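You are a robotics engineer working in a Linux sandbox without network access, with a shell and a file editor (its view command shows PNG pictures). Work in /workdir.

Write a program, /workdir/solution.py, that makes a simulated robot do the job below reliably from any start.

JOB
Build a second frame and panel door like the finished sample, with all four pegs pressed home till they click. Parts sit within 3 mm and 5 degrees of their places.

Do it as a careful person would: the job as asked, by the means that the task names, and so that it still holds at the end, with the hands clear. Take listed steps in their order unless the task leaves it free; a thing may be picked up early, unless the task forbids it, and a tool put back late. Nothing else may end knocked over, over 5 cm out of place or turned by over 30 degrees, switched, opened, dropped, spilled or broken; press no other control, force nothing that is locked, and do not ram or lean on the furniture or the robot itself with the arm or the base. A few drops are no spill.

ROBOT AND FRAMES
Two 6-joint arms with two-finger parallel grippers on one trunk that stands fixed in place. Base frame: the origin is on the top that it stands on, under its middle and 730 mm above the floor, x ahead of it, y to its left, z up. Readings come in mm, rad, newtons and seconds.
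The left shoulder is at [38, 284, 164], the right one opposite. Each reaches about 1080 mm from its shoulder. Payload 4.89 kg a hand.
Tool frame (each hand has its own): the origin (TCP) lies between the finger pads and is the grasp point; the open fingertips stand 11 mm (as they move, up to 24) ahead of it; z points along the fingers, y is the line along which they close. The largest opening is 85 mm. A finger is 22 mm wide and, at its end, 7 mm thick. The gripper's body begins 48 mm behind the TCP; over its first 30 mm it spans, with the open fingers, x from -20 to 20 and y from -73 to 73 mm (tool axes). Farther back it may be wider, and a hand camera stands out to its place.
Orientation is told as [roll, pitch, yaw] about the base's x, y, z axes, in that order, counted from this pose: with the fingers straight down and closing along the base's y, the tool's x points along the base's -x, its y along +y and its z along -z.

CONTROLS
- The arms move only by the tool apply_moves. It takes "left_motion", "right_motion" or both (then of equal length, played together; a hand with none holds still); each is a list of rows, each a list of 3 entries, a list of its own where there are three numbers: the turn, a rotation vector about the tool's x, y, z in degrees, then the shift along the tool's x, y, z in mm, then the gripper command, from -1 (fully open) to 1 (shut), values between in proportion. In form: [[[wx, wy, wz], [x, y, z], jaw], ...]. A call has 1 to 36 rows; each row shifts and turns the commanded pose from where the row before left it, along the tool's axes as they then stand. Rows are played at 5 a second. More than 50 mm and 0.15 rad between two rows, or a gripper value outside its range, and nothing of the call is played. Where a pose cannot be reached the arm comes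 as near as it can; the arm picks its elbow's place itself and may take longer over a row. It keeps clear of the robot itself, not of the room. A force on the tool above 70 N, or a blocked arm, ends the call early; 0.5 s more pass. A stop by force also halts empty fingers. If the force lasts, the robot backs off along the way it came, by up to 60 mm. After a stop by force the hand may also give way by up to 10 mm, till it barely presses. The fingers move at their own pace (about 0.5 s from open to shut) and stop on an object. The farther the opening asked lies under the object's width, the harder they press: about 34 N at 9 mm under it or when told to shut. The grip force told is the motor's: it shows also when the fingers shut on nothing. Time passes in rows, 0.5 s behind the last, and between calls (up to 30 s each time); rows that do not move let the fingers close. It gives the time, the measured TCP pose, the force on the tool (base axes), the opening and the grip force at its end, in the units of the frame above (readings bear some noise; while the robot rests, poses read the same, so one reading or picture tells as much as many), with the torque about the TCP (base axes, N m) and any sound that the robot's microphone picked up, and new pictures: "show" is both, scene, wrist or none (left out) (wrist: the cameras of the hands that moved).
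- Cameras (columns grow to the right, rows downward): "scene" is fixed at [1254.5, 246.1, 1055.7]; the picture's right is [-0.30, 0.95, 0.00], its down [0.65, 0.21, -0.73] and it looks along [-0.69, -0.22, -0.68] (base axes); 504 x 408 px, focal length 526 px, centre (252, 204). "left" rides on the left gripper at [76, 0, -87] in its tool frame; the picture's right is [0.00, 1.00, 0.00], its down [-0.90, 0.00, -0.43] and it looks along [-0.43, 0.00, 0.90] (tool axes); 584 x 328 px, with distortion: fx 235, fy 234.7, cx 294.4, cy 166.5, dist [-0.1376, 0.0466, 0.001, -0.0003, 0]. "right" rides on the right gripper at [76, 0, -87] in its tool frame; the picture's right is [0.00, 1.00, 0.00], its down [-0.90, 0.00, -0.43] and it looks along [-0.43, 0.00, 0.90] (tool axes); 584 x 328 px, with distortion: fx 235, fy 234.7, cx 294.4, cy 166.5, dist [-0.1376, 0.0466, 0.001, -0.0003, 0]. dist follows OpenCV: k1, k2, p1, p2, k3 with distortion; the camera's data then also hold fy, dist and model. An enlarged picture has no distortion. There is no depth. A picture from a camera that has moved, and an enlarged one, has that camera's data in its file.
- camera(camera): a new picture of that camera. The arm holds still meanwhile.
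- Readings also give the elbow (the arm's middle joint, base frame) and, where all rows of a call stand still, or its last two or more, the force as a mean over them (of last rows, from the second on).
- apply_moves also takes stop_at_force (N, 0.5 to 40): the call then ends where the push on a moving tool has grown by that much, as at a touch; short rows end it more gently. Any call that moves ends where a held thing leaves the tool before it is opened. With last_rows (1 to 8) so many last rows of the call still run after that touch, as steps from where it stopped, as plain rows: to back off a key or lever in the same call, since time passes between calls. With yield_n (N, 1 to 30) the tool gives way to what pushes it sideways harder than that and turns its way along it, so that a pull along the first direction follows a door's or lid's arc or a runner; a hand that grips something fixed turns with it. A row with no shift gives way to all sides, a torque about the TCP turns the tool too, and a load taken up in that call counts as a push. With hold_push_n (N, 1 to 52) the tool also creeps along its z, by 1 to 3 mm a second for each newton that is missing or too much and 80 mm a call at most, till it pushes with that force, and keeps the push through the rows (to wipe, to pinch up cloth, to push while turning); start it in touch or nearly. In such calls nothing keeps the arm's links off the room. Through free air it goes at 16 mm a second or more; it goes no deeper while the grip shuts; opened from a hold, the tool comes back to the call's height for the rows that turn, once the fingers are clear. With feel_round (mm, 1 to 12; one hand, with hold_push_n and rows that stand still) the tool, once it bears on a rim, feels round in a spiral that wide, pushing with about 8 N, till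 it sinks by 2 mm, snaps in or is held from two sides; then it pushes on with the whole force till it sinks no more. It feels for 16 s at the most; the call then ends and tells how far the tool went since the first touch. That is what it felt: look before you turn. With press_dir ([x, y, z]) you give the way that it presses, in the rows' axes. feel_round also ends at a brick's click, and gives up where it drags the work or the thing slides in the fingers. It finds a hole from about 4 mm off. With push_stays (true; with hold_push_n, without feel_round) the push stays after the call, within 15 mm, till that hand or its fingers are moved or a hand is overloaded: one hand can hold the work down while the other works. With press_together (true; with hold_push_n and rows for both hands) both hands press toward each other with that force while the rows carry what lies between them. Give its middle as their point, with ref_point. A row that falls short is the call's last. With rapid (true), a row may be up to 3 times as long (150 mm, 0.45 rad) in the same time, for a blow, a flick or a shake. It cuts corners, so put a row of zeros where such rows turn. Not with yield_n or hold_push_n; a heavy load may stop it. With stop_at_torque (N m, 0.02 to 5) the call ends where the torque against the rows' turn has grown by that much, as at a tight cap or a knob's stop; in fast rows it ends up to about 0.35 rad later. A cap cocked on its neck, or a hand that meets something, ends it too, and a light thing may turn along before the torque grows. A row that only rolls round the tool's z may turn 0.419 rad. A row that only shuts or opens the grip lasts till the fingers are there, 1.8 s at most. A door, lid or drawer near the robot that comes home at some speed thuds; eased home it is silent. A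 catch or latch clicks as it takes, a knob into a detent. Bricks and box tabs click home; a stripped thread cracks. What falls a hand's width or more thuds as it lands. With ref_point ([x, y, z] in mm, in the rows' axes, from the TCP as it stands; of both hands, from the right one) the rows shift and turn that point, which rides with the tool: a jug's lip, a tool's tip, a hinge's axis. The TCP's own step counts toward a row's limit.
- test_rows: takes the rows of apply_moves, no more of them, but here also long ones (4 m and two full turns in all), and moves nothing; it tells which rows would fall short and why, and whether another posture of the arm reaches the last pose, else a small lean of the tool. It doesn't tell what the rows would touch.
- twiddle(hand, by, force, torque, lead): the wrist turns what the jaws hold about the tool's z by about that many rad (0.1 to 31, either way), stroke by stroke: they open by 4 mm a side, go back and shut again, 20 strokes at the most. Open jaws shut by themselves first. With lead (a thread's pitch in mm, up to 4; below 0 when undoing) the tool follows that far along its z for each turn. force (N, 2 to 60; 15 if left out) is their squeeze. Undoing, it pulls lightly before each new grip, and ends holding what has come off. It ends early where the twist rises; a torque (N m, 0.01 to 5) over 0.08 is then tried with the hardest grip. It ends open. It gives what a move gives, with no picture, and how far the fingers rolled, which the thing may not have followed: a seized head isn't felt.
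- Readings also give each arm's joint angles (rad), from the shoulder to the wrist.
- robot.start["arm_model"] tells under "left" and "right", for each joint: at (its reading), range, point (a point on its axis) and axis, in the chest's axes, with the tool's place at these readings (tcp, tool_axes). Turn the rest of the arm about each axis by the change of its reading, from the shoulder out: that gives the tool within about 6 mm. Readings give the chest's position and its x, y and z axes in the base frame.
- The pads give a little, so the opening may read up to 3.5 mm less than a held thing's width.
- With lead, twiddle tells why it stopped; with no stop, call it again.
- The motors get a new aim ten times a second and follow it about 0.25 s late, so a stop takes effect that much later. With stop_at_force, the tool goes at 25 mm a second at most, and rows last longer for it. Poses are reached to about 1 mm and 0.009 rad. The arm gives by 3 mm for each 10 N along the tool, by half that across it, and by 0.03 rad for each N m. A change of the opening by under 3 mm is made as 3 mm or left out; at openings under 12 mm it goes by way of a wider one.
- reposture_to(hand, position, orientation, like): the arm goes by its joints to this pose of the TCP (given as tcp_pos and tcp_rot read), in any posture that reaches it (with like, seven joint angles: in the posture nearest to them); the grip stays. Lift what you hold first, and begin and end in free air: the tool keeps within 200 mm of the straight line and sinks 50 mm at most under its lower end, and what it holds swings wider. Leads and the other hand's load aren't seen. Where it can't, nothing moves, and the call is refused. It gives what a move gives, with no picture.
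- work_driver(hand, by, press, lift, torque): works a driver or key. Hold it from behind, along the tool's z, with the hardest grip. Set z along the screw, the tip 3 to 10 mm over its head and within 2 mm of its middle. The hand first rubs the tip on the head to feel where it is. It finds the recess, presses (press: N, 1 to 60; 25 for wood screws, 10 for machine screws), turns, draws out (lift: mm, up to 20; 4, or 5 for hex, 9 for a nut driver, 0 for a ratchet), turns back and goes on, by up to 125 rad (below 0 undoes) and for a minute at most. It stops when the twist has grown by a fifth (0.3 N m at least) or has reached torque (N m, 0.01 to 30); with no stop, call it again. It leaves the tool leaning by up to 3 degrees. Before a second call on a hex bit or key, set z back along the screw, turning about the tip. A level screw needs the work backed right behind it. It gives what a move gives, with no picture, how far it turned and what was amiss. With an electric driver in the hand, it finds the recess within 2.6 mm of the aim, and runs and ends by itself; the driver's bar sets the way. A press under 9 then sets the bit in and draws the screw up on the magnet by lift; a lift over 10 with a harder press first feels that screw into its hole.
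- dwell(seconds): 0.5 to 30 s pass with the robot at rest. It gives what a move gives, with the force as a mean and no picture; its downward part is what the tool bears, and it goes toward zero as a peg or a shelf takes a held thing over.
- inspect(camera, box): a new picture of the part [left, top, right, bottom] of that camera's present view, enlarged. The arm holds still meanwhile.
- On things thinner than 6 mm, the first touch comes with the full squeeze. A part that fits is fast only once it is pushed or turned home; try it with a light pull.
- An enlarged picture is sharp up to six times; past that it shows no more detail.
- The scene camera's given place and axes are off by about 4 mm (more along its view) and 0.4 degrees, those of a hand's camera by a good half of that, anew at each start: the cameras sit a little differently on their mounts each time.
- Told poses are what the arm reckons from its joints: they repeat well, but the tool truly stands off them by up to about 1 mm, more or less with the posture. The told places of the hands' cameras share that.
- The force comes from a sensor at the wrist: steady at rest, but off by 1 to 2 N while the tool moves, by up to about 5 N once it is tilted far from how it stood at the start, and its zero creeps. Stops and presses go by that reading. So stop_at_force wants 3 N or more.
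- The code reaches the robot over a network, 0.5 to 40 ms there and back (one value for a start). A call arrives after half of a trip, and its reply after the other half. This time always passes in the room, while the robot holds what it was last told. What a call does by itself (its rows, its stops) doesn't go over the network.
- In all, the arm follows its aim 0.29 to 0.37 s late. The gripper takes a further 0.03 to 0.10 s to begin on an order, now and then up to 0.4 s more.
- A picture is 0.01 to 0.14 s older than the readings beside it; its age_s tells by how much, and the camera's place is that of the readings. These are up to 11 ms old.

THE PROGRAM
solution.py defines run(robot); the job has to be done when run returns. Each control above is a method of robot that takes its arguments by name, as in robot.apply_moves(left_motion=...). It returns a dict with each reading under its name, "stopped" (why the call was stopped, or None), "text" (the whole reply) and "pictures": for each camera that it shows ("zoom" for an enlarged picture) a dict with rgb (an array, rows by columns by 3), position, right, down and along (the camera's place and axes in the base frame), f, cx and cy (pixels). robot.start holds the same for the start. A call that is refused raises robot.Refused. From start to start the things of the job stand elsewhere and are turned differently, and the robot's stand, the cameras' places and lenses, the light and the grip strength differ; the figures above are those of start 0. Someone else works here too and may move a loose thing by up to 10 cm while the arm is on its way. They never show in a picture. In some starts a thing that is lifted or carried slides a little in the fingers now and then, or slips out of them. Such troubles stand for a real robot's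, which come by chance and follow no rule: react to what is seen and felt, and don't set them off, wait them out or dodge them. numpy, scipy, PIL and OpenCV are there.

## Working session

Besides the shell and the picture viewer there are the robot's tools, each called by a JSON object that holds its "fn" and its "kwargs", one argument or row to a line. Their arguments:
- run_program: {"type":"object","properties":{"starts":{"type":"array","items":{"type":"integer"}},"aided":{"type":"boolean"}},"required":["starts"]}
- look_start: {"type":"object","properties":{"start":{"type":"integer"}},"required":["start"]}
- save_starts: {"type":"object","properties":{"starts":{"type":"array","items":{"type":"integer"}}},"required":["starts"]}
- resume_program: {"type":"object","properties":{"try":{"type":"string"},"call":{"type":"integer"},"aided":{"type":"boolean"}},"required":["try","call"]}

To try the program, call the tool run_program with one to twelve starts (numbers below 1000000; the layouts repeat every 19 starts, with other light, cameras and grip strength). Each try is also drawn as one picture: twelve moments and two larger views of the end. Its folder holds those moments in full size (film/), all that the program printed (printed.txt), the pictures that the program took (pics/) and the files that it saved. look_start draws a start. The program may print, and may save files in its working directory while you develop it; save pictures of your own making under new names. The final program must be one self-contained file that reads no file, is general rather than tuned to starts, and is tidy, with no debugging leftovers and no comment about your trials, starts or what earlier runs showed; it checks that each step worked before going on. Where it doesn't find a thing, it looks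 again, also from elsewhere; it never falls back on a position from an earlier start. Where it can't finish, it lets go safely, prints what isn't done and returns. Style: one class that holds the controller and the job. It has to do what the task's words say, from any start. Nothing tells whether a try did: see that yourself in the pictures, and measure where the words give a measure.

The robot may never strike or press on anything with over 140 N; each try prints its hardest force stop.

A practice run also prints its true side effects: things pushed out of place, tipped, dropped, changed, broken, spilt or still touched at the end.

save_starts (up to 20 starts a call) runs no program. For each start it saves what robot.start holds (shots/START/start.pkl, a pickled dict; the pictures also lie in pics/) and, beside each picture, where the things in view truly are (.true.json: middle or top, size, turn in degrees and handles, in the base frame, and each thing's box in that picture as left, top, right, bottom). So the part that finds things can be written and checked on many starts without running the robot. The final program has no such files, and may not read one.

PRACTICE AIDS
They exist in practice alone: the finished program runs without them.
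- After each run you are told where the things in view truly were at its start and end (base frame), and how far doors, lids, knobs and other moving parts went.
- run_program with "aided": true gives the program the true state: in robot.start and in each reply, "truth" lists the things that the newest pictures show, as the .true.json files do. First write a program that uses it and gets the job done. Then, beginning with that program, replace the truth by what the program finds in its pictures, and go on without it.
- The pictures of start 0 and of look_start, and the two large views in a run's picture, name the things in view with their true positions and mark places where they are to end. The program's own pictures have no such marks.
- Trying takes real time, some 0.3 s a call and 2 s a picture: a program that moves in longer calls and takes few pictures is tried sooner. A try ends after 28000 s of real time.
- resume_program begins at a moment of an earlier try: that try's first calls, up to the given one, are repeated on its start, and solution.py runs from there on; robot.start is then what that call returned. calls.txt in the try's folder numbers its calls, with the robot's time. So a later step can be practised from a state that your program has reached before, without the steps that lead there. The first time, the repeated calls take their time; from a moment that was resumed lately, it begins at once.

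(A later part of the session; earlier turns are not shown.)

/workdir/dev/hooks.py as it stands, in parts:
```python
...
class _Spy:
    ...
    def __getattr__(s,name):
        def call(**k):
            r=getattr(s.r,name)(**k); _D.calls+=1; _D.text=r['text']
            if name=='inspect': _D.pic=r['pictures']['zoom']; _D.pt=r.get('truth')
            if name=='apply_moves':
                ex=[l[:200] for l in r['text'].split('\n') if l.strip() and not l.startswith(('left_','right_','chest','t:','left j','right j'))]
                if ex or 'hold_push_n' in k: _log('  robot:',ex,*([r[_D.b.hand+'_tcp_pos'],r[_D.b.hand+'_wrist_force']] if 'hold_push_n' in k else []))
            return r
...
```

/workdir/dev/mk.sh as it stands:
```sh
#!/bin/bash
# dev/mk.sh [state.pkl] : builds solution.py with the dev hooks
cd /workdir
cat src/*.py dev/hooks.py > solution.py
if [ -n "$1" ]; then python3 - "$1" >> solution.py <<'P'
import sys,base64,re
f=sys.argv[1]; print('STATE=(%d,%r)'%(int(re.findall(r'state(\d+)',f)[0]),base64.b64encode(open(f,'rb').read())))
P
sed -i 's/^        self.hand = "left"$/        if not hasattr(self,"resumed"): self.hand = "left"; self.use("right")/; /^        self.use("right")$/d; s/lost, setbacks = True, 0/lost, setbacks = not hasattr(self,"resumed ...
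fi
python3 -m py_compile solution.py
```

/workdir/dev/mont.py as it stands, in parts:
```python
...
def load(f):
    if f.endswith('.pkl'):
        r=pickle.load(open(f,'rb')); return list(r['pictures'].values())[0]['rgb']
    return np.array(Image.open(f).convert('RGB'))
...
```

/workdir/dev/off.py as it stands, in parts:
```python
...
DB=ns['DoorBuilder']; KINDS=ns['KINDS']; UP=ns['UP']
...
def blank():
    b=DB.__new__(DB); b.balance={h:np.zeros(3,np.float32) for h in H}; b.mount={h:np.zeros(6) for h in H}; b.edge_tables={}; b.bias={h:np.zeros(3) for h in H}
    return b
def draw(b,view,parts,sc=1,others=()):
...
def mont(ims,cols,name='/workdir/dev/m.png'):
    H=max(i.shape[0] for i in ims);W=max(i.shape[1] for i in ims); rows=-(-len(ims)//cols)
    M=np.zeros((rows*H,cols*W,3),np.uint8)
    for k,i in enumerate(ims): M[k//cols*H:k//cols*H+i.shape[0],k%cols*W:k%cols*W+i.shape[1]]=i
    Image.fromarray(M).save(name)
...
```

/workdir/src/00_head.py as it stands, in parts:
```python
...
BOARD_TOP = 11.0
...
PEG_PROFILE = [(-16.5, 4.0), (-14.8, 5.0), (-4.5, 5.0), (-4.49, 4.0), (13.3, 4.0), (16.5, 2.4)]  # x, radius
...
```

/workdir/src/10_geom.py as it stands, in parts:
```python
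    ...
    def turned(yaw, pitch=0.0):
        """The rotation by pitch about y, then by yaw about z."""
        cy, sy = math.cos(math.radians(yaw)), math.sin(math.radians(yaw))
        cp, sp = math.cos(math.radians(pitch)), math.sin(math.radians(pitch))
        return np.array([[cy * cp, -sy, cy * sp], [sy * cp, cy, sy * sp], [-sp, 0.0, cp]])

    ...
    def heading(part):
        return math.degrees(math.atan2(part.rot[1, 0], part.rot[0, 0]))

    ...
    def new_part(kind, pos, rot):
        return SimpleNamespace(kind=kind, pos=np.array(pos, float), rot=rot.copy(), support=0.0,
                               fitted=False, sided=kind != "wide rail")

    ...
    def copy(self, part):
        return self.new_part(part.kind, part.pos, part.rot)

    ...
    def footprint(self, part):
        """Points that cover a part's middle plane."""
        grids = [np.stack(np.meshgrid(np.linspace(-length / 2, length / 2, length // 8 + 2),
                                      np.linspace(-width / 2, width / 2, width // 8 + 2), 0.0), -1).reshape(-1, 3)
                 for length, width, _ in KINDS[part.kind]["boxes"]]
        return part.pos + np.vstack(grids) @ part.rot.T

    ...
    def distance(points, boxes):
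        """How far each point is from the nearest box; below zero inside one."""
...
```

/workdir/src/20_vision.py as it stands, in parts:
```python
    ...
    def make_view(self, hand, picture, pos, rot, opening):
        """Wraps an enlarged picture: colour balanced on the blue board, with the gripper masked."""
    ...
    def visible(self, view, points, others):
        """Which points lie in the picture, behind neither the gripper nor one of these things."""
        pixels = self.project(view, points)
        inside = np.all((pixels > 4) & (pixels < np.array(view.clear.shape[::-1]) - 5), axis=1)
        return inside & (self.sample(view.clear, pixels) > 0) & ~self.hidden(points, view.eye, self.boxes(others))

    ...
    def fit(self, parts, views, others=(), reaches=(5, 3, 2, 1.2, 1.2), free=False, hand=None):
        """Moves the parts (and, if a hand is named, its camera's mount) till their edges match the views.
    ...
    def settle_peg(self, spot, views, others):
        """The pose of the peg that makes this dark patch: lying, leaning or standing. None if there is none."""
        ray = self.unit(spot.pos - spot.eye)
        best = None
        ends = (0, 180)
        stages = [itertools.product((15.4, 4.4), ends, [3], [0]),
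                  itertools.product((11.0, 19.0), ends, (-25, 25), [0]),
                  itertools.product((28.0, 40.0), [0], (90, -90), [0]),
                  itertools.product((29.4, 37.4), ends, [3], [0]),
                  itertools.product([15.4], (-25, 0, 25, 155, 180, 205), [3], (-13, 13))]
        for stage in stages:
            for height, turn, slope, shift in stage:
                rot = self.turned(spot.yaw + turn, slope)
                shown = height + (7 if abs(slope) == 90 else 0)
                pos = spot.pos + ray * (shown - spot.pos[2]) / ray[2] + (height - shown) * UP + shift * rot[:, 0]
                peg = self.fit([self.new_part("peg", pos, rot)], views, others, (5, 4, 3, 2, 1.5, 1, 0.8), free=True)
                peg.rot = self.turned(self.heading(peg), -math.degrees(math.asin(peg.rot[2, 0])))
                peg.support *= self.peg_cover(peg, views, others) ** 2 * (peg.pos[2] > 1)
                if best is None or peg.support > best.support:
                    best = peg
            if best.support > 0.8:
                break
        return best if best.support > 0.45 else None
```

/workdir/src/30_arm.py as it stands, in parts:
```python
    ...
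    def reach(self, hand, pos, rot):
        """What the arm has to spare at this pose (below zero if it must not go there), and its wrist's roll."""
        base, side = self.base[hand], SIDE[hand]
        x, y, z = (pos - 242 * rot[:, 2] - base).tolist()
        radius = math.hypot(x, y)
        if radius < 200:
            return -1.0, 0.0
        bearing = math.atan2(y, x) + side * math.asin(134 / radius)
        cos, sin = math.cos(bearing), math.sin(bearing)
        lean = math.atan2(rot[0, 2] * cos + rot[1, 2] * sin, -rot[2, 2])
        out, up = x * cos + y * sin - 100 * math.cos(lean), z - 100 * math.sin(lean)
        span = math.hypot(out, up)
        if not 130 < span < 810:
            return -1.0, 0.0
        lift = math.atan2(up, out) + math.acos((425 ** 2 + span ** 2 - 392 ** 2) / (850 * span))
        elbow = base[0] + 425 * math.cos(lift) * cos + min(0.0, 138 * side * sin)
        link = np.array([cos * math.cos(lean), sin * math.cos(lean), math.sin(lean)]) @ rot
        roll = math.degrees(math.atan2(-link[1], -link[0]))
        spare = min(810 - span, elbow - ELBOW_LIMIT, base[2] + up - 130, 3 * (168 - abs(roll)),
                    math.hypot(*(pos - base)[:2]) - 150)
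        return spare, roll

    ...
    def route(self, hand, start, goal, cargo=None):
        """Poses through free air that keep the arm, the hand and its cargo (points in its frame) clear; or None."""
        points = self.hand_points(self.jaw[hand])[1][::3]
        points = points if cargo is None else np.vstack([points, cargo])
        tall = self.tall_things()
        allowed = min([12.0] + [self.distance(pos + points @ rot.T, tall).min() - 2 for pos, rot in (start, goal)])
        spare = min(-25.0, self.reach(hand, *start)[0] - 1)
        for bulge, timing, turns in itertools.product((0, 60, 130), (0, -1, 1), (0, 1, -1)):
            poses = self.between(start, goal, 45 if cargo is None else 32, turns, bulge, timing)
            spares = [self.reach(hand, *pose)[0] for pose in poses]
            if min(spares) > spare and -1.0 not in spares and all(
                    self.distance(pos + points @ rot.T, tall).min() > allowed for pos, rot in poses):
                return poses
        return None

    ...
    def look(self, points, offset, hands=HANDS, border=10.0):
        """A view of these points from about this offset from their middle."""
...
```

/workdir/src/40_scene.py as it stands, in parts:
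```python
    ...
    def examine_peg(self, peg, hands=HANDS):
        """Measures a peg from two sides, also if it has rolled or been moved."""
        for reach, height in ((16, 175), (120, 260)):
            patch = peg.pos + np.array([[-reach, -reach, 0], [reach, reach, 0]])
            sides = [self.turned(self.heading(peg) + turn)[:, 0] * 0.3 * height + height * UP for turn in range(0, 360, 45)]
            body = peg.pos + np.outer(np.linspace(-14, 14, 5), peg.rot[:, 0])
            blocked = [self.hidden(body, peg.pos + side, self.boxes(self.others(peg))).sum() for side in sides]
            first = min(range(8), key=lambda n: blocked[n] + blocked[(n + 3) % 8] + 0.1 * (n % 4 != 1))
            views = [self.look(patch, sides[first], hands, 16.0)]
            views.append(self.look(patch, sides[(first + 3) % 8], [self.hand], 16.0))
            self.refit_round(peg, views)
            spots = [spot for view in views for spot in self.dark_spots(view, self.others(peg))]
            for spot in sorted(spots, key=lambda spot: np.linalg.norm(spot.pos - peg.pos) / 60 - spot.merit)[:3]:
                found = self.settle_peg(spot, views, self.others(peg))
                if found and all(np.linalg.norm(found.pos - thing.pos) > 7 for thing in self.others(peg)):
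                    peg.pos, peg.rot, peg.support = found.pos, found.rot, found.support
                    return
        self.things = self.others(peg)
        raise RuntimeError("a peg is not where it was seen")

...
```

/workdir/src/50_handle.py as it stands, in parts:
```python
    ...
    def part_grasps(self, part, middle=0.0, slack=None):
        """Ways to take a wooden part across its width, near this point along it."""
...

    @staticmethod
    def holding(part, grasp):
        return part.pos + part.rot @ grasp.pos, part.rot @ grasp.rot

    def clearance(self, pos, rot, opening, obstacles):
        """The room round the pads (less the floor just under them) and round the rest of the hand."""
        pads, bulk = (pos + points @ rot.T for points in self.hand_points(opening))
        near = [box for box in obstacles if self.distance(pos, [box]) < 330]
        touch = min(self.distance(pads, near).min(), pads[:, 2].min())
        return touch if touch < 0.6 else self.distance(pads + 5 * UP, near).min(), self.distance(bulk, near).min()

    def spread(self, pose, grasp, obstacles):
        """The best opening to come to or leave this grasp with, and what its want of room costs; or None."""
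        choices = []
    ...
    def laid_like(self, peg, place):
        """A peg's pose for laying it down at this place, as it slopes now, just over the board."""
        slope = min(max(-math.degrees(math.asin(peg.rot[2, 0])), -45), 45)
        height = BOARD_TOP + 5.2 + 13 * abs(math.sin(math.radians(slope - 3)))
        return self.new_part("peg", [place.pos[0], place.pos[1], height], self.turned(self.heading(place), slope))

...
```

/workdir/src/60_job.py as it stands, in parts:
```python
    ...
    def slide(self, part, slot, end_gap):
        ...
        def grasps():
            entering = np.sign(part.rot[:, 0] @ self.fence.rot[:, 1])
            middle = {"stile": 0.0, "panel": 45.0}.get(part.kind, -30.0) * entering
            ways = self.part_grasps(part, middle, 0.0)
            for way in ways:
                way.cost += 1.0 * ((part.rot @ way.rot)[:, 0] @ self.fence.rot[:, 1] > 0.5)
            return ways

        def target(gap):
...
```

{"fn": "resume_program", "kwargs": {
  "try": "010_start13",
  "call": 42,
  "aided": true
}}

```text
start 13: the program ran to its end; ended at 195 s after 87 calls; force stops 0; side effects: none; picture: runs/012_start13/film.png
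truly, at the start (base frame, mm): door stile middle [348.0, 498.0, 22.0], turned -90.0 degrees; narrow door rail middle [402.0, -172.0, 22.0], turned 90.0 degrees; wide door rail middle [480.0, -172.0, 22.0], turned 90.0 degrees; wide door rail middle [324.0, -172.0, 22.0], turned -90.0 degrees; raised panel middle [412.0, 368.0, 22.0], turned 90.0 degrees; raised panel middle [215.0, 308.0, 22.0], turned 63.0 degrees; door stile middle [348.0, -18.0, 22.0], turned 90.0 degrees; turned knob middle [225.0, 662.0, 193.0], turned 90.0 degrees; split spindle middle [236.0, 585.0, 82.0], turned 90.0 degrees; panel door parts board middle [360.0, 0.0, 8.0], turned 90.0 degrees; split spindle middle [184.0, 585.0, 82.0], turned -170.0 degrees; spindle block middle [210.0, 585.0, 11.0], turned 90.0 degrees; spindle middle [225.0, 710.0, 96.0], turned 90.0 degrees
truly, at the end (base frame, mm): door stile middle [348.0, 498.0, 22.0], turned -90.0 degrees; narrow door rail middle [402.0, -172.0, 22.0], turned 90.0 degrees; wide door rail middle [480.0, -172.0, 22.0], turned 90.0 degrees; wide door rail middle [324.0, -172.0, 22.0], turned -90.0 degrees; raised panel middle [412.0, 368.0, 22.0], turned 90.0 degrees; raised panel middle [215.0, 308.0, 22.0], turned 63.0 degrees; dark peg middle [267.0, 56.0, 15.0], turned 111.0 degrees; dark peg middle [197.0, -148.0, 15.0], turned -100.0 degrees; dark peg middle [267.0, -163.0, 15.0], turned -115.0 degrees; dark peg middle [220.0, 111.0, 15.0], turned 61.0 degrees; door stile middle [348.0, -18.0, 22.0], turned 90.0 degrees
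Setback: a peg could not be gripped
Not done: first stile, near rail, far rail, middle rail, near panel, far panel, second stile, 4 of the pegs
real 105 s, calls 129, pics 23
```

```bash
cd /workdir && cat runs/012_start13/log.txt | cut -c1-220
```

```text
  43     1  === STEP, state saved
  43     1  clear_pegs
  43     1      inspect_door
  45     3        snap 1 left eye [361.4 101.0 352.1] f327
  45     3    door <fence 359.8 -48.4 13.5 y-0.4 s0.55>
  45     3    put_aside <peg 242.8 129.8 17.6 y147.4 t3.3 s0.76> (([361.1 134.1 13.5] R(-0.4,180.0) [165.0 202.5 60.0]))
  45     3      examine_peg <peg 242.8 129.8 17.6 y147.4 t3.3 s0.76>
  47     5        snap 2 left eye [192.6 116.6 192.8] f972
  49     7        snap 3 left eye [288.4 101.1 192.4] f536
  49     9      examined <peg 240.5 131.0 20.1 y146.9 t13.8 s0.72> TRUE [241.0, 131.0, 15.0] y-136.0 t86
  49     9      carry <peg 240.5 131.0 20.1 y146.9 t13.8 s0.72> (<peg 315.1 416.0 18.6 y179.9 t13.8 s0.00>)
  49     9        take <peg 240.5 131.0 20.1 y146.9 t13.8 s0.72> fn fn
  51    13          approach <plan left g[-12.5 -0.0 22.9] w10 wide24 rel24 c3.0> [246.0 127.3 95.0] R(-33.1,20.0)
  52    14            snap 4 left eye [212.6 147.3 202.2] f746
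  52    14          confirm True <peg 241.6 131.2 20.1 y147.7 t13.8 s1.00> TRUE [241.0, 131.0, 15.0] y-136.0 t86
  54    15            snap 5 left eye [213.6 147.2 169.2] f606
  54    15          confirm True <peg 241.7 131.2 20.1 y147.8 t13.8 s1.00> TRUE [241.0, 131.0, 15.0] y-136.0 t86
  57    18          trim err [0.4 0.7 0.2] 0.42
  58    19          feel [247.3 127.7 45.3] 5.0 -> True [247.9 127.8 45.7] R(-32.2,19.6) F [-1.2, 0.4, 0.6]
  59    21          jaw 0.00 0.0 F [-0.9, 0.0, 3.1]
  60    22          jaw 24.00 24.1 F [-1.7, -0.2, 0.9]
  61    23            relocate <peg 241.7 131.2 20.1 y147.8 t13.8 s1.00>
  61    23              examine_peg <peg 241.7 131.2 20.1 y147.8 t13.8 s1.00>
  63    24                snap 6 left eye [192.0 119.3 196.9] f985
  65    27                snap 7 left eye [288.0 105.0 197.0] f544
  65    29              examined <peg 235.4 122.5 19.9 y146.7 t4.9 s0.72> TRUE [235.0, 124.0, 15.0] y-120.0 t86
  65    29          relocated <peg 235.4 122.5 19.9 y146.7 t4.9 s0.72> TRUE [235.0, 124.0, 15.0] y-120.0 t86
  67    32          approach <plan left g[-8.9 -0.0 23.1] w10 wide24 rel24 c3.2> [241.2 118.8 95.0] R(-33.3,20.0)
  68    33            snap 8 left eye [207.7 141.0 203.8] f756
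  68    33          confirm True <peg 235.4 123.5 19.9 y146.8 t4.9 s1.00> TRUE [235.0, 124.0, 15.0] y-120.0 t86
  70    34            snap 9 left eye [207.6 141.6 168.1] f603
  70    34          confirm True <peg 235.3 123.5 19.9 y146.8 t4.9 s1.00> TRUE [235.0, 124.0, 15.0] y-120.0 t86
  73    36          trim err [0.7 0.5 0.4] 0.31
  74    37          feel [241.0 119.7 43.8] 5.0 -> True [241.3 120.2 44.1] R(-33.3,20.2) F [-1.2, 0.6, 0.9]
  75    38          jaw 0.00 0.0 F [-0.9, 0.1, 7.3]
  76    39          jaw 24.00 24.1 F [-1.3, 0.6, 0.7]
  77    40            relocate <peg 235.3 123.5 19.9 y146.8 t4.9 s1.00>
  77    40              examine_peg <peg 235.3 123.5 19.9 y146.8 t4.9 s1.00>
  79    42                snap 10 left eye [184.6 110.7 196.4] f987
  81    44                snap 11 left eye [281.0 95.6 196.8] f540
  81    46              examined <peg 234.9 123.3 19.7 y149.8 t5.0 s0.74> TRUE [235.0, 124.0, 15.0] y-117.0 t86
  81    46          relocated <peg 234.9 123.3 19.7 y149.8 t5.0 s0.74> TRUE [235.0, 124.0, 15.0] y-117.0 t86
  83    49          approach <plan left g[-8.9 0.0 23.1] w10 wide24 rel24 c3.2> [240.9 119.8 95.0] R(-30.2,20.0)
  84    50            snap 12 left eye [206.0 139.0 203.6] f760
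  84    50          confirm True <peg 234.6 124.1 19.7 y149.9 t5.0 s1.00> TRUE [235.0, 124.0, 15.0] y-117.0 t86
  86    52            snap 13 left eye [205.6 139.6 168.0] f608
  86    52          confirm True <peg 234.6 124.1 19.7 y149.9 t5.0 s1.00> TRUE [235.0, 124.0, 15.0] y-117.0 t86
  89    54          trim err [-0.7 -0.1 0.6] 0.32
  90    55          feel [240.5 120.7 43.5] 5.0 -> True [239.6 120.7 43.7] R(-30.1,19.8) F [-1.2, 0.5, 0.7]
  91    56          jaw 0.00 0.0 F [0.5, -0.7, 7.4]
  92    58          jaw 24.00 24.1 F [-1.3, 0.4, 0.9]
  93    59            relocate <peg 234.6 124.1 19.7 y149.9 t5.0 s1.00>
  93    59              examine_peg <peg 234.6 124.1 19.7 y149.9 t5.0 s1.00>
  95    61                snap 14 left eye [183.9 109.8 196.0] f983
  97    64                snap 15 left eye [280.2 98.8 195.9] f548
  97    65              examined <peg 230.1 119.6 19.8 y144.4 t4.9 s0.77> TRUE [230.0, 120.0, 15.0] y42.0 t86
  97    65          relocated <peg 230.1 119.6 19.8 y144.4 t4.9 s0.77> TRUE [230.0, 120.0, 15.0] y42.0 t86
  99    69          approach <plan left g[-8.9 -0.0 23.1] w10 wide24 rel24 c3.2> [235.7 115.6 95.0] R(-35.6,20.0)
 100    70            snap 16 left eye [202.1 138.9 202.9] f746
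 100    70          confirm True <peg 230.2 120.4 19.8 y144.5 t4.9 s1.00> TRUE [230.0, 120.0, 15.0] y42.0 t86
 102    71            snap 17 left eye [202.6 139.3 167.2] f597
 102    71          confirm True <peg 230.0 120.2 19.8 y144.6 t4.9 s1.00> TRUE [230.0, 120.0, 15.0] y42.0 t86
 104    73          trim err [-0.1 0.2 -0.2] 0.12
 105    74          feel [235.6 116.2 43.6] 5.0 -> True [235.6 116.2 43.6] R(-35.4,20.2) F [-1.3, -0.3, 0.9]
 106    75          jaw 0.00 0.0 F [0.4, -0.4, 6.9]
 107    77          jaw 24.00 24.1 F [-1.5, -0.3, 0.5]
 108    78            relocate <peg 230.0 120.2 19.8 y144.6 t4.9 s1.00>
 108    78              examine_peg <peg 230.0 120.2 19.8 y144.6 t4.9 s1.00>
 110    79                snap 18 left eye [178.6 109.4 196.5] f1004
 112    82                snap 19 left eye [273.3 90.1 195.8] f525
 112    83              examined <peg 225.7 117.6 18.9 y140.7 t8.7 s0.79> TRUE [227.0, 118.0, 15.0] y49.0 t86
 112    83          relocated <peg 225.7 117.6 18.9 y140.7 t8.7 s0.79> TRUE [227.0, 118.0, 15.0] y49.0 t86
 114    87          approach <plan left g[-10.4 -0.0 23.1] w10 wide24 rel24 c3.1> [231.0 113.3 95.0] R(-39.3,20.0)
 115    87            snap 20 left eye [199.5 136.9 203.3] f746
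 115    87          confirm True <peg 226.9 117.4 18.9 y141.1 t8.7 s1.00> TRUE [227.0, 118.0, 15.0] y49.0 t86
 117    89            snap 21 left eye [200.4 136.9 168.0] f599
 117    89          confirm True <peg 226.9 117.7 18.9 y141.1 t8.7 s1.00> TRUE [227.0, 118.0, 15.0] y49.0 t86
 120    91          trim err [-0.0 0.2 -0.7] 0.26
 121    92          feel [232.2 113.4 43.3] 5.0 -> True [232.6 113.2 43.1] R(-39.1,20.1) F [-1.3, 0.1, 1.4]
 122    94          jaw 0.00 0.0 F [-1.5, 1.0, 9.4]
 123    96          jaw 24.00 24.1 F [-1.7, 0.2, 0.4]
 124    97            relocate <peg 226.9 117.7 18.9 y141.1 t8.7 s1.00>
 124    97              examine_peg <peg 226.9 117.7 18.9 y141.1 t8.7 s1.00>
 126    98                snap 22 left eye [174.6 111.2 194.9] f904
 128   101                snap 23 left eye [267.0 85.4 194.5] f552
 128   102              examined <peg 220.0 111.9 16.6 y138.3 t1.9 s0.96> TRUE [220.0, 111.0, 15.0] y61.0 t86
 128   102          relocated <peg 220.0 111.9 16.6 y138.3 t1.9 s0.96> TRUE [220.0, 111.0, 15.0] y61.0 t86
 128   102          !! a peg could not be gripped
 128   102  let_go
 128   102  park
```

View /workdir/runs/012_start13/film.png

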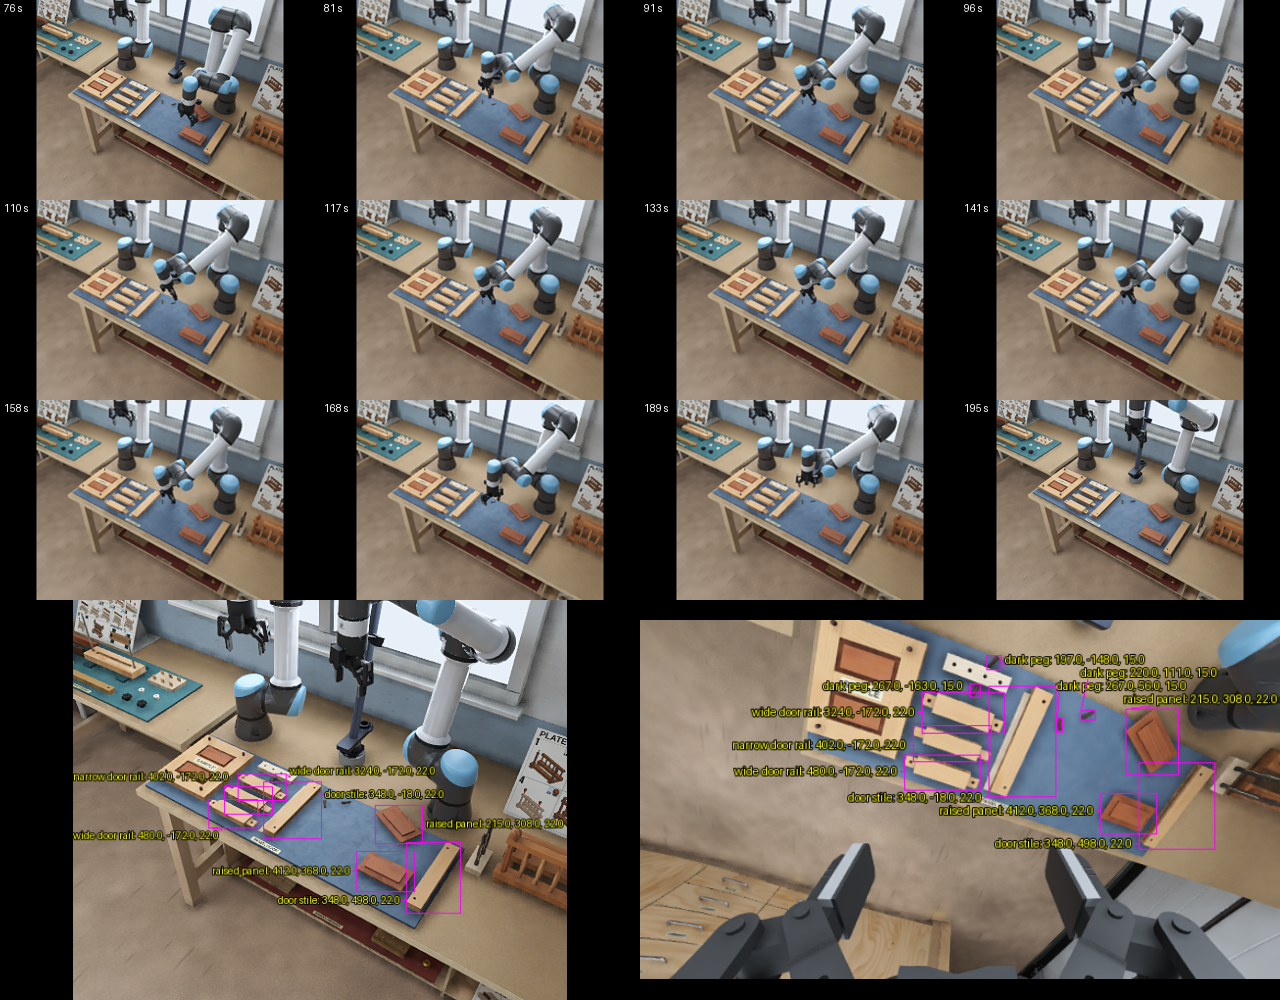

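```bash
cd /workdir && cat >> dev/off.py <<'E'
def loadv(run,n,b=None):
    d=pickle.load(open(f'/workdir/runs/{run}/v{n:03d}.pkl','rb'))
    b=b or blank(); b.mount=d['mount']; b.bias=d['bias']; b.balance=dict(d['balance']); b.things=d['things']
    v=b.make_view(d['hand'],d['pic'],*d['pose'],min(d['opening'],85)); v.truth=d['truth']; v.pose=d['pose']
    return b,v
def P(p): return '<%s %.1f %.1f %.1f y%.1f p%.1f s%.2f>'%(p.kind,*p.pos,DB.heading(p),-math.degrees(math.asin(p.rot[2,0])),p.support)
E
cat > dev/t2.py <<'E'
from off import *
b,v2=loadv('012_start13',2); b,v3=loadv('012_start13',3,b)
print(b.mount, v2.eye, v3.eye)
p=b.new_part('peg',[241,131,15.4],b.turned(147.5,3))
ims=[draw(b,v,[p]) for v in (v2,v3)]
for v in (v2,v3):
    q=b.fit([b.copy(p)],[v]); print(P(q))
q=b.fit([b.copy(p)],[v2,v3],(),(5,4,3,2,1.5,1,.8),free=True); print(P(q))
ims+=[draw(b,v,[q]) for v in (v2,v3)]
print(v2.rgb.shape)
mont(ims,2)
E
cd dev && python3 t2.py
```

```text
{'left': array([-8.37416319e-01,  1.59446008e+00, -1.90526463e-01,  3.79965423e-03,
        2.66276381e-03, -2.51516589e-05]), 'right': array([ 2.06597984e+00, -1.19354951e+00, -2.99207603e+00, -2.85961969e-03,
       -4.16573844e-03,  7.21408426e-03])} [192.55749639 116.59592975 192.75712036] [288.40158003 101.05524711 192.36315965]
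<peg 241.5 131.6 15.4 y147.9 p3.0 s1.00>
<peg 240.3 131.0 15.4 y147.9 p3.0 s1.00>
<peg 240.5 131.1 19.0 y147.5 p9.1 s0.87>
(327, 584, 3)
```

View /workdir/dev/m.png

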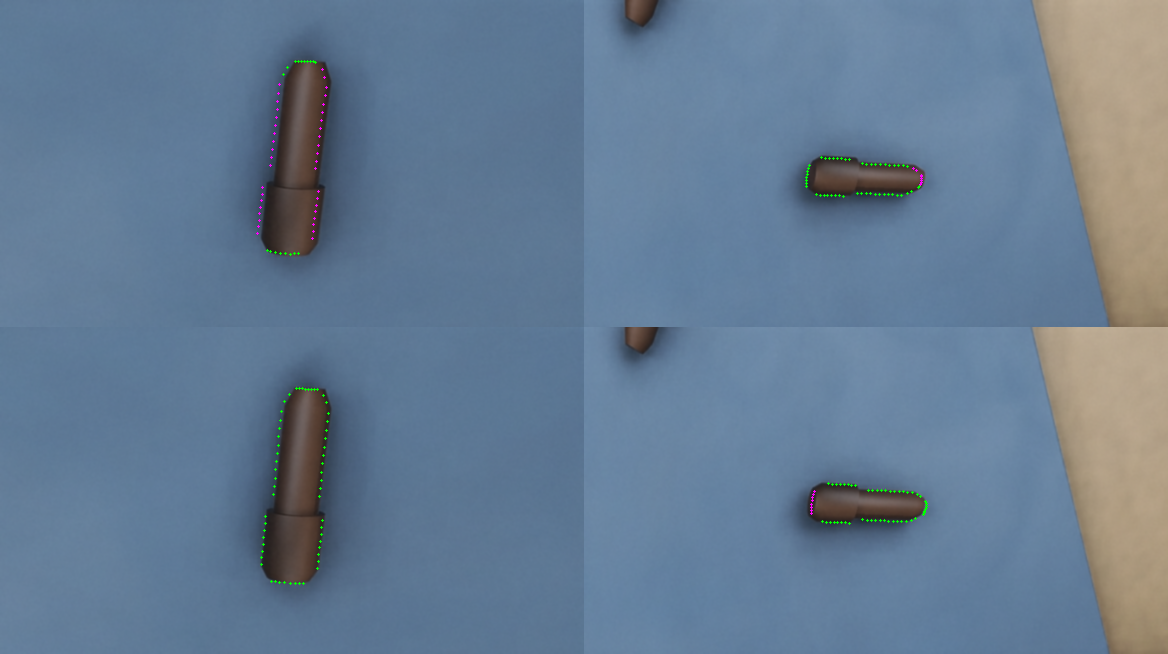

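```bash
cd /workdir && python3 - <<'E'
import re
def sub(f,a,b):
    s=open(f).read(); assert s.count(a)==1,(f,a,s.count(a)); open(f,'w').write(s.replace(a,b))
sub('src/20_vision.py','''                peg.rot = self.turned(self.heading(peg), -math.degrees(math.asin(peg.rot[2, 0])))
''','''                peg.rot = self.turned(self.heading(peg), self.slope(peg))
''')
sub('src/20_vision.py','''        return best if best.support > 0.45 else None
''','''        return self.rested(best, views, others) if best.support > 0.45 else None

    def rested(self, peg, views, others):
        """Sets a measured peg down on the board or the table, where that is what it lies on."""
        slope = 3.0 if abs(self.slope(peg) - 3) < 5 else self.slope(peg)
        outside = np.max(np.abs((peg.pos - self.board.pos) @ self.board.rot)[:2] - [175, 530])
        floors = [0.0] * int(outside > -17) + [BOARD_TOP] * int(outside < 17)
        height = min((floor + self.peg_height(slope) for floor in floors), key=lambda z: abs(z - peg.pos[2]))
        if abs(height - peg.pos[2]) < 7:
            lying = self.new_part("peg", [*peg.pos[:2], height], self.turned(self.heading(peg), slope))
            self.fit([lying], views, others, (3, 2, 2))
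            peg.pos, peg.rot = lying.pos, lying.rot
        return peg
''')
sub('src/10_geom.py','''    @staticmethod
    def new_part(''','''    @staticmethod
    def slope(part):
        """By how much a part's x points downward."""
        return -math.degrees(math.asin(min(1.0, max(-1.0, part.rot[2, 0]))))

    @staticmethod
    def peg_height(slope):
        """How high a peg's middle is over the surface that it rests on at this slope."""
        stations, radii = np.array(PEG_PROFILE).T
        return np.max(stations * math.sin(math.radians(slope)) + radii * math.cos(math.radians(slope)))

    @staticmethod
    def new_part(''')
sub('src/40_scene.py','''            first = min(range(8), key=lambda n: blocked[n] + blocked[(n + 3) % 8] + 0.1 * (n % 4 != 1))
            views = [self.look(patch, sides[first], hands, 16.0)]
            views.append(self.look(patch, sides[(first + 3) % 8], [self.hand], 16.0))
''','''            first, second = min(itertools.combinations(range(8), 2), key=lambda pair: blocked[pair[0]] + blocked[pair[1]]
                                - abs((sides[pair[0]] - sides[pair[1]]) @ peg.rot[:, 1]) / 50)
            views = [self.look(patch, sides[first], hands, 16.0)]
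            views.append(self.look(patch, sides[second], [self.hand], 16.0))
''')
sub('src/50_handle.py','''        slope = min(max(-math.degrees(math.asin(peg.rot[2, 0])), -45), 45)
        height = BOARD_TOP + 5.2 + 13 * abs(math.sin(math.radians(slope - 3)))
''','''        slope = min(max(self.slope(peg), -45), 45)
        height = BOARD_TOP + 0.5 + self.peg_height(slope)
''')
E
cat > dev/sub.py <<'E'
def sub(f,a,b):
    f='/workdir/src/'+f if '/' not in f else f
    s=open(f).read(); assert s.count(a)==1,(f,a,s.count(a)); open(f,'w').write(s.replace(a,b))
E
cat > dev/lg.sh <<'E'
#!/bin/bash
# dev/lg.sh [run] : compact log of the newest run
d=${1:-$(ls -d /workdir/runs/* | tail -1)}
[ -d "$d" ] || d=$(ls -d /workdir/runs/$1* | tail -1)
grep -v -E ' snap | relocate <| examine_peg <| take <' $d/log.txt | sed -E 's/^ *([0-9]+) +[0-9]+ +/\1 /; s/ fn//g' | cut -c1-${W:-170}
E
chmod +x dev/lg.sh; dev/mk.sh runs/010_start13/state0042.pkl && echo ok
```

```text
ok
```

{"fn": "resume_program", "kwargs": {
  "try": "010_start13",
  "call": 42,
  "aided": true
}}

```text
start 13: the program ran to its end; ended at 181 s after 84 calls; force stops 0; side effects: none; picture: runs/013_start13/film.png
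truly, at the start (base frame, mm): door stile middle [348.0, 498.0, 22.0], turned -90.0 degrees; narrow door rail middle [402.0, -172.0, 22.0], turned 90.0 degrees; wide door rail middle [480.0, -172.0, 22.0], turned 90.0 degrees; wide door rail middle [324.0, -172.0, 22.0], turned -90.0 degrees; raised panel middle [412.0, 368.0, 22.0], turned 90.0 degrees; raised panel middle [215.0, 308.0, 22.0], turned 63.0 degrees; door stile middle [348.0, -18.0, 22.0], turned 90.0 degrees; turned knob middle [225.0, 662.0, 193.0], turned 90.0 degrees; split spindle middle [236.0, 585.0, 82.0], turned 90.0 degrees; panel door parts board middle [360.0, 0.0, 8.0], turned 90.0 degrees; split spindle middle [184.0, 585.0, 82.0], turned -170.0 degrees; spindle block middle [210.0, 585.0, 11.0], turned 90.0 degrees; spindle middle [225.0, 710.0, 96.0], turned 90.0 degrees
truly, at the end (base frame, mm): door stile middle [348.0, 498.0, 22.0], turned -90.0 degrees; narrow door rail middle [349.0, 110.0, 22.0], turned 90.0 degrees; wide door rail middle [480.0, -172.0, 22.0], turned 90.0 degrees; wide door rail middle [324.0, -172.0, 22.0], turned -90.0 degrees; raised panel middle [412.0, 368.0, 22.0], turned 90.0 degrees; raised panel middle [215.0, 308.0, 22.0], turned 63.0 degrees; dark peg middle [332.0, 371.0, 15.0], turned -104.0 degrees; dark peg middle [197.0, -148.0, 15.0], turned -100.0 degrees; dark peg middle [267.0, -163.0, 15.0], turned -115.0 degrees; dark peg middle [313.0, 416.0, 15.0], turned -103.0 degrees; door stile middle [348.0, -18.0, 22.0], turned 90.0 degrees
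Setback: the arm fell short
Not done: near rail, far rail, middle rail, near panel, far panel, second stile, 4 of the pegs
real 89 s, calls 126, pics 19
```

```bash
cd /workdir && dev/lg.sh
```

```text
43 === STEP, state saved
43 clear_pegs
43 inspect_door
45 door <fence 359.9 -48.6 13.5 y-0.3 s0.67>
45 put_aside <peg 242.8 129.8 17.6 y147.4 t3.3 s0.76> (([360.8 133.9 13.5] R(-0.3,180.0) [165.0 202.5 60.0]))
49 examined <peg 241.0 131.3 15.8 y146.9 t3.0 s0.75> TRUE [241.0, 131.0, 15.0] y-136.0 t86
49 carry <peg 241.0 131.3 15.8 y146.9 t3.0 s0.75> (<peg 315.1 416.0 16.3 y179.9 t3.0 s0.00>)
51 approach <plan left g[-8.1 0.0 23.1] w10 wide24 rel24 c2.6> [246.8 127.5 95.0] R(-33.1,20.0)
52 confirm True <peg 242.1 130.8 15.8 y147.8 t3.0 s1.00> TRUE [241.0, 131.0, 15.0] y-136.0 t86
54 confirm True <peg 242.1 130.9 15.8 y147.9 t3.0 s1.00> TRUE [241.0, 131.0, 15.0] y-136.0 t86
57 trim err [0.5 -0.6 0.2] 0.24
58 feel [247.9 127.2 39.3] 5.0 -> True [248.2 127.0 39.5] R(-31.8,20.0) F [-1.7, 0.0, 0.6]
59 jaw 0.00 9.9 F [-2.0, 0.2, 0.5]
64 feel [322.0 416.0 40.1] 5.0 -> True [321.4 416.1 39.9] R(0.1,20.2) F [-0.9, 0.4, 0.5]
65 jaw 24.00 23.5 F [-0.9, 0.2, 0.3]
67 confirm True <peg 314.0 416.2 16.3 y-179.9 t3.0 s1.00> TRUE [313.0, 416.0, 15.0] y-103.0 t86
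67 put_aside <peg 268.2 53.9 16.6 y-142.2 t1.2 s0.87> (([360.8 133.9 13.5] R(-0.3,180.0) [165.0 202.5 60.0]))
72 examined <peg 267.1 56.0 15.8 y34.9 t3.0 s1.00> TRUE [267.0, 56.0, 15.0] y111.0 t86
72 carry <peg 267.1 56.0 15.8 y34.9 t3.0 s1.00> (<peg 330.1 371.0 16.3 y179.9 t3.0 s0.00>)
74 approach <plan left g[-13.1 -0.0 20.7] w10 wide24 rel24 c2.6> [257.3 49.1 95.0] R(-145.1,-0.0)
75 confirm True <peg 266.6 55.2 15.8 y34.7 t3.0 s0.84> TRUE [267.0, 56.0, 15.0] y111.0 t86
77 confirm True <peg 266.5 55.4 15.8 y34.8 t3.0 s0.79> TRUE [267.0, 56.0, 15.0] y111.0 t86
80 trim err [0.3 0.6 -0.3] 0.49
81 feel [256.6 48.5 37.1] 5.0 -> True [257.3 48.7 36.7] R(-145.5,0.3) F [0.5, 0.0, 0.8]
82 jaw 0.00 9.9 F [0.7, 0.1, 0.7]
87 feel [342.1 371.0 37.9] 5.0 -> True [344.0 371.2 38.7] R(-0.5,-0.2) F [0.3, 0.4, 0.2]
88 jaw 24.00 24.1 F [0.0, 0.3, 0.3]
90 confirm True <peg 331.9 371.0 16.3 y179.9 t3.0 s1.00> TRUE [332.0, 371.0, 15.0] y-104.0 t86
90 fit_part (first stile)
90 choose (first stile <stile 348.1 -18.2 22.0 y0.2 s0.80>)
90 make_room ([360.1 -7.6 13.5] R(-0.3,180.0) [143.0 37.5 60.0]) <stile 348.1 -18.2 22.0 y0.2 s0.80>
90 slide <stile 348.1 -18.2 22.0 y0.2 s0.80> first stile 0.00
92 approach <plan left g[0.0 0.0 18.0] w45 wide67 rel67 c0.4> [348.1 -18.2 95.0] R(0.2,0.0)
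93 confirm True <stile 348.6 -17.3 22.0 y0.2 s0.99> TRUE [348.0, -18.0, 22.0] y90.0 t0
95 confirm True <stile 348.6 -17.2 22.0 y0.2 s0.94> TRUE [348.0, -18.0, 22.0] y90.0 t0
98 trim err [-0.2 0.4 -0.1] 0.39
99 feel [348.6 -17.2 40.0] 5.0 -> True [348.4 -16.8 39.9] R(0.2,-0.2) F [0.3, 0.1, 0.5]
100 jaw 33.00 44.9 F [0.3, 1.0, 2.1]
102 feel [348.4 -16.7 39.2] 12.0 -> True [348.4 -16.7 40.0] R(0.2,-0.3) F [-0.4, 0.8, 3.7]
103 robot: ["stopped in row 3 (left hand): the force on the tool changed by as much as was asked; the commanded pose now lies on the row's line, as far along as the tool 
103 feel [348.4 -19.6 39.2] 7.0 -> False [348.7 -18.2 40.1] R(0.2,-0.2) F [0.0, 1.6, 0.2]
104 jaw 67.00 67.3 F [-0.2, 0.2, 0.4]
105 inspect_door
107 door <fence 360.7 -49.3 13.5 y0.2 s1.00>
107 === STEP, state saved
107 fit_part (near rail far rail middle rail)
107 choose (middle rail <narrow rail 404.2 -174.2 22.0 y-89.8 s0.99>)
107 make_room ([348.3 91.8 13.5] R(0.2,180.0) [36.0 120.5 60.0]) <narrow rail 404.2 -174.2 22.0 y-89.8 s0.99>
107 carry <narrow rail 404.2 -174.2 22.0 y-89.8 s0.99> (<narrow rail 348.3 109.3 22.0 y90.2 s0.00> <narrow rail 348.3 109.3 22.0 y-89.8 s0.00>)
108 approach <plan left g[0.0 0.0 16.2] w40 wide62 rel62 c0.6> [404.2 -174.2 95.0] R(-89.8,-0.0)
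109 confirm True <narrow rail 402.1 -172.6 22.0 y-89.8 s0.83> TRUE [402.0, -172.0, 22.0] y90.0 t0
111 confirm True <narrow rail 401.9 -172.7 22.0 y-89.8 s0.96> TRUE [402.0, -172.0, 22.0] y90.0 t0
114 trim err [0.9 -0.3 -0.1] 0.47
115 feel [401.9 -172.7 38.2] 5.0 -> True [402.9 -172.8 37.4] R(-89.9,-0.2) F [0.1, -0.3, 0.6]
116 jaw 28.00 40.1 F [0.1, 0.4, 1.3]
116 bring_over <plan left g[0.0 0.0 16.2] w40 wide62 rel62 c0.6>
119 load slid 1.75 [-0.3 -0.2 15.3] R(-0.1,-0.5)
121 robot: ["stopped in row 11 (left hand): the force on the tool changed by as much as was asked; the commanded pose now lies on the row's line, as far along as the tool
121 feel [348.1 109.6 37.6] 5.0 -> False [348.4 108.9 38.5] R(-89.9,-0.5) F [0.1, 0.5, 3.2]
122 jaw 62.00 61.9 F [1.1, 0.5, 0.6]
124 confirm True <narrow rail 348.8 109.2 22.0 y-89.7 s0.99> TRUE [349.0, 110.0, 22.0] y90.0 t0
124 slide <narrow rail 348.8 109.2 22.0 y-89.7 s0.99> middle rail 0.00
125 robot: ['left hand out of reach, approached as far as the arm can: row 16 (row 16: joint 6 at its end (1 is at the shoulder); short by 1.0 mm and 0.14 rad)']
125 !! the arm fell short
125 let_go
125 park
```

```bash
cd /workdir && grep snap runs/013_start13/log.txt | tail -9; cat > dev/vw.py <<'E'
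#!/usr/bin/env python3
# dev/vw.py run n n n ... : views with the believed things drawn on them
import sys,glob,os
sys.path.insert(0,'/workdir/dev')
from off import *
run=os.path.basename(sorted(glob.glob('/workdir/runs/'+sys.argv[1]+'*'))[-1])
ims=[]
for n in sys.argv[2:]:
    b,v=loadv(run,int(n))
    im=draw(b,v,[t for t in b.things if t.kind!='board' and b.visible(v,b.footprint(t),[]).any()])
    cv2.putText(im,n,(4,16),0,.55,(255,255,0),2); ims.append(im)
mont(ims,2)
E
chmod +x dev/vw.py; dev/vw.py 013 14 15 18 19; python3 -c "
import pickle;s=pickle.load(open('shots/0/start.pkl','rb'));print(s['arm_model']['left']['range'])"
```

```text
  90    51          snap 11 left eye [268.8 370.9 184.3] f880
  93    53          snap 12 left eye [273.3 -18.6 182.6] f229
  95    54          snap 13 left eye [273.9 -18.2 144.6] f213
 101    59      snap 14 left eye [273.9 -18.3 128.0] f213
 107    64        snap 15 left eye [361.7 100.8 353.3] f328
 109    67          snap 16 left eye [403.1 -100.7 182.8] f254
 111    68          snap 17 left eye [400.7 -98.6 146.3] f225
 119    77          snap 18 left eye [347.1 183.6 181.9] f214
 124    84        snap 19 left eye [347.1 184.0 182.0] f256
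[[-2.96706, 2.96706], [-1.65806, 1.95477], [0.0, 0.0], [0.03491, 2.86234], [-1.15192, 4.76475], [-2.96706, 2.96706], [-3.05433, 3.05433]]
```

View /workdir/dev/m.png

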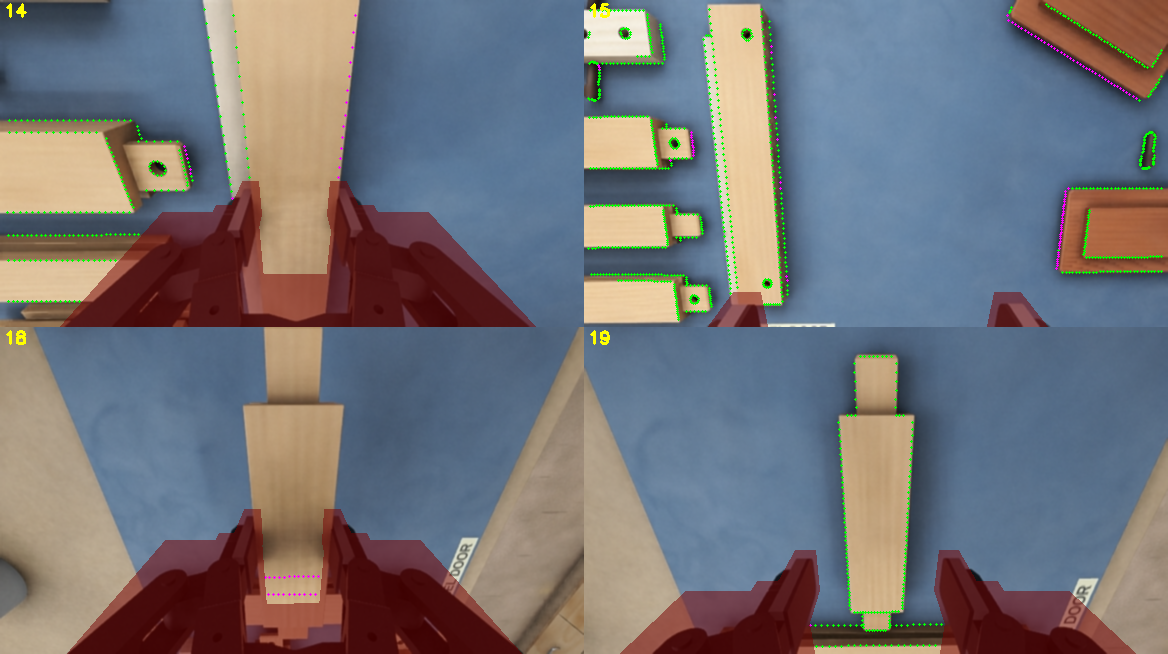

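```bash
cd /workdir && tail -2 runs/013_start13/calls.txt; grep -c test_rows runs/013_start13/calls.txt; python3 - <<'E'
import sys; sys.path.insert(0,'dev')
from sub import sub
sub('30_arm.py','''        spare = min(-25.0, self.reach(hand, *start)[0] - 1)
''','''        spare, roll = self.reach(hand, *start)
''')
sub('30_arm.py','''            spares = [self.reach(hand, *pose)[0] for pose in poses]
            if min(spares) > spare and -1.0 not in spares and all(
                    self.distance(pos + points @ rot.T, tall).min() > allowed for pos, rot in poses):
                return poses
''','''            spares, rolls = np.array([self.reach(hand, *pose) for pose in poses]).T
            if (spares.min() > min(-15.0, spare - 1) and np.abs(np.diff(rolls, prepend=roll)).max() < 90
                    and all(self.distance(pos + points @ rot.T, tall).min() > allowed for pos, rot in poses)):
                return poses
''')
s=open('src/30_arm.py').read().replace('return -1.0, 0.0','return -999.0, 0.0'); open('src/30_arm.py','w').write(s)
sub('60_job.py','''            ways = self.part_grasps(part, middle, 0.0)
            for way in ways:
                way.cost += 1.0 * ((part.rot @ way.rot)[:, 0] @ self.fence.rot[:, 1] > 0.5)
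            return ways
''','''            return self.part_grasps(part, middle, 0.0)
''')
sub('dev/hooks.py'.replace('dev/','/workdir/dev/'),"ex=[l[:200] for","ex=[l[:(60 if l.startswith('stopped in') else 200)] for")
E
dev/mk.sh runs/013_start13/state0107.pkl
```

```text
125 174.9 s apply_moves
126 180.5 s apply_moves
6
```

{"fn": "resume_program", "kwargs": {
  "try": "013_start13",
  "call": 107,
  "aided": true
}}

```text
start 13: the program ran to its end; ended at 554 s after 304 calls; force stops 0; side effects: none; picture: runs/014_start13/film.png
truly, at the start (base frame, mm): door stile middle [348.0, 498.0, 22.0], turned -90.0 degrees; narrow door rail middle [402.0, -172.0, 22.0], turned 90.0 degrees; wide door rail middle [480.0, -172.0, 22.0], turned 90.0 degrees; wide door rail middle [324.0, -172.0, 22.0], turned -90.0 degrees; raised panel middle [412.0, 368.0, 22.0], turned 90.0 degrees; raised panel middle [215.0, 308.0, 22.0], turned 63.0 degrees; door stile middle [348.0, -18.0, 22.0], turned 90.0 degrees; turned knob middle [225.0, 662.0, 193.0], turned 90.0 degrees; split spindle middle [236.0, 585.0, 82.0], turned 90.0 degrees; panel door parts board middle [360.0, 0.0, 8.0], turned 90.0 degrees; split spindle middle [184.0, 585.0, 82.0], turned -170.0 degrees; spindle block middle [210.0, 585.0, 11.0], turned 90.0 degrees; spindle middle [225.0, 710.0, 96.0], turned 90.0 degrees
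truly, at the end (base frame, mm): door stile middle [348.0, 498.0, 22.0], turned -90.0 degrees; narrow door rail middle [347.0, 74.0, 22.0], turned 90.0 degrees; wide door rail middle [461.0, 74.0, 22.0], turned 89.0 degrees; wide door rail middle [232.0, 74.0, 22.0], turned -90.0 degrees; raised panel middle [402.0, 73.0, 22.0], turned 90.0 degrees; raised panel middle [215.0, 308.0, 22.0], turned 63.0 degrees; dark peg middle [332.0, 371.0, 15.0], turned -104.0 degrees; dark peg middle [197.0, -148.0, 15.0], turned -100.0 degrees; dark peg middle [267.0, -163.0, 15.0], turned -115.0 degrees; dark peg middle [313.0, 416.0, 15.0], turned -103.0 degrees; door stile middle [347.0, -18.0, 22.0], turned 90.0 degrees
Setback: there is no way to take a panel
Not done: near panel, second stile, 4 of the pegs
real 392 s, calls 411, pics 52
```

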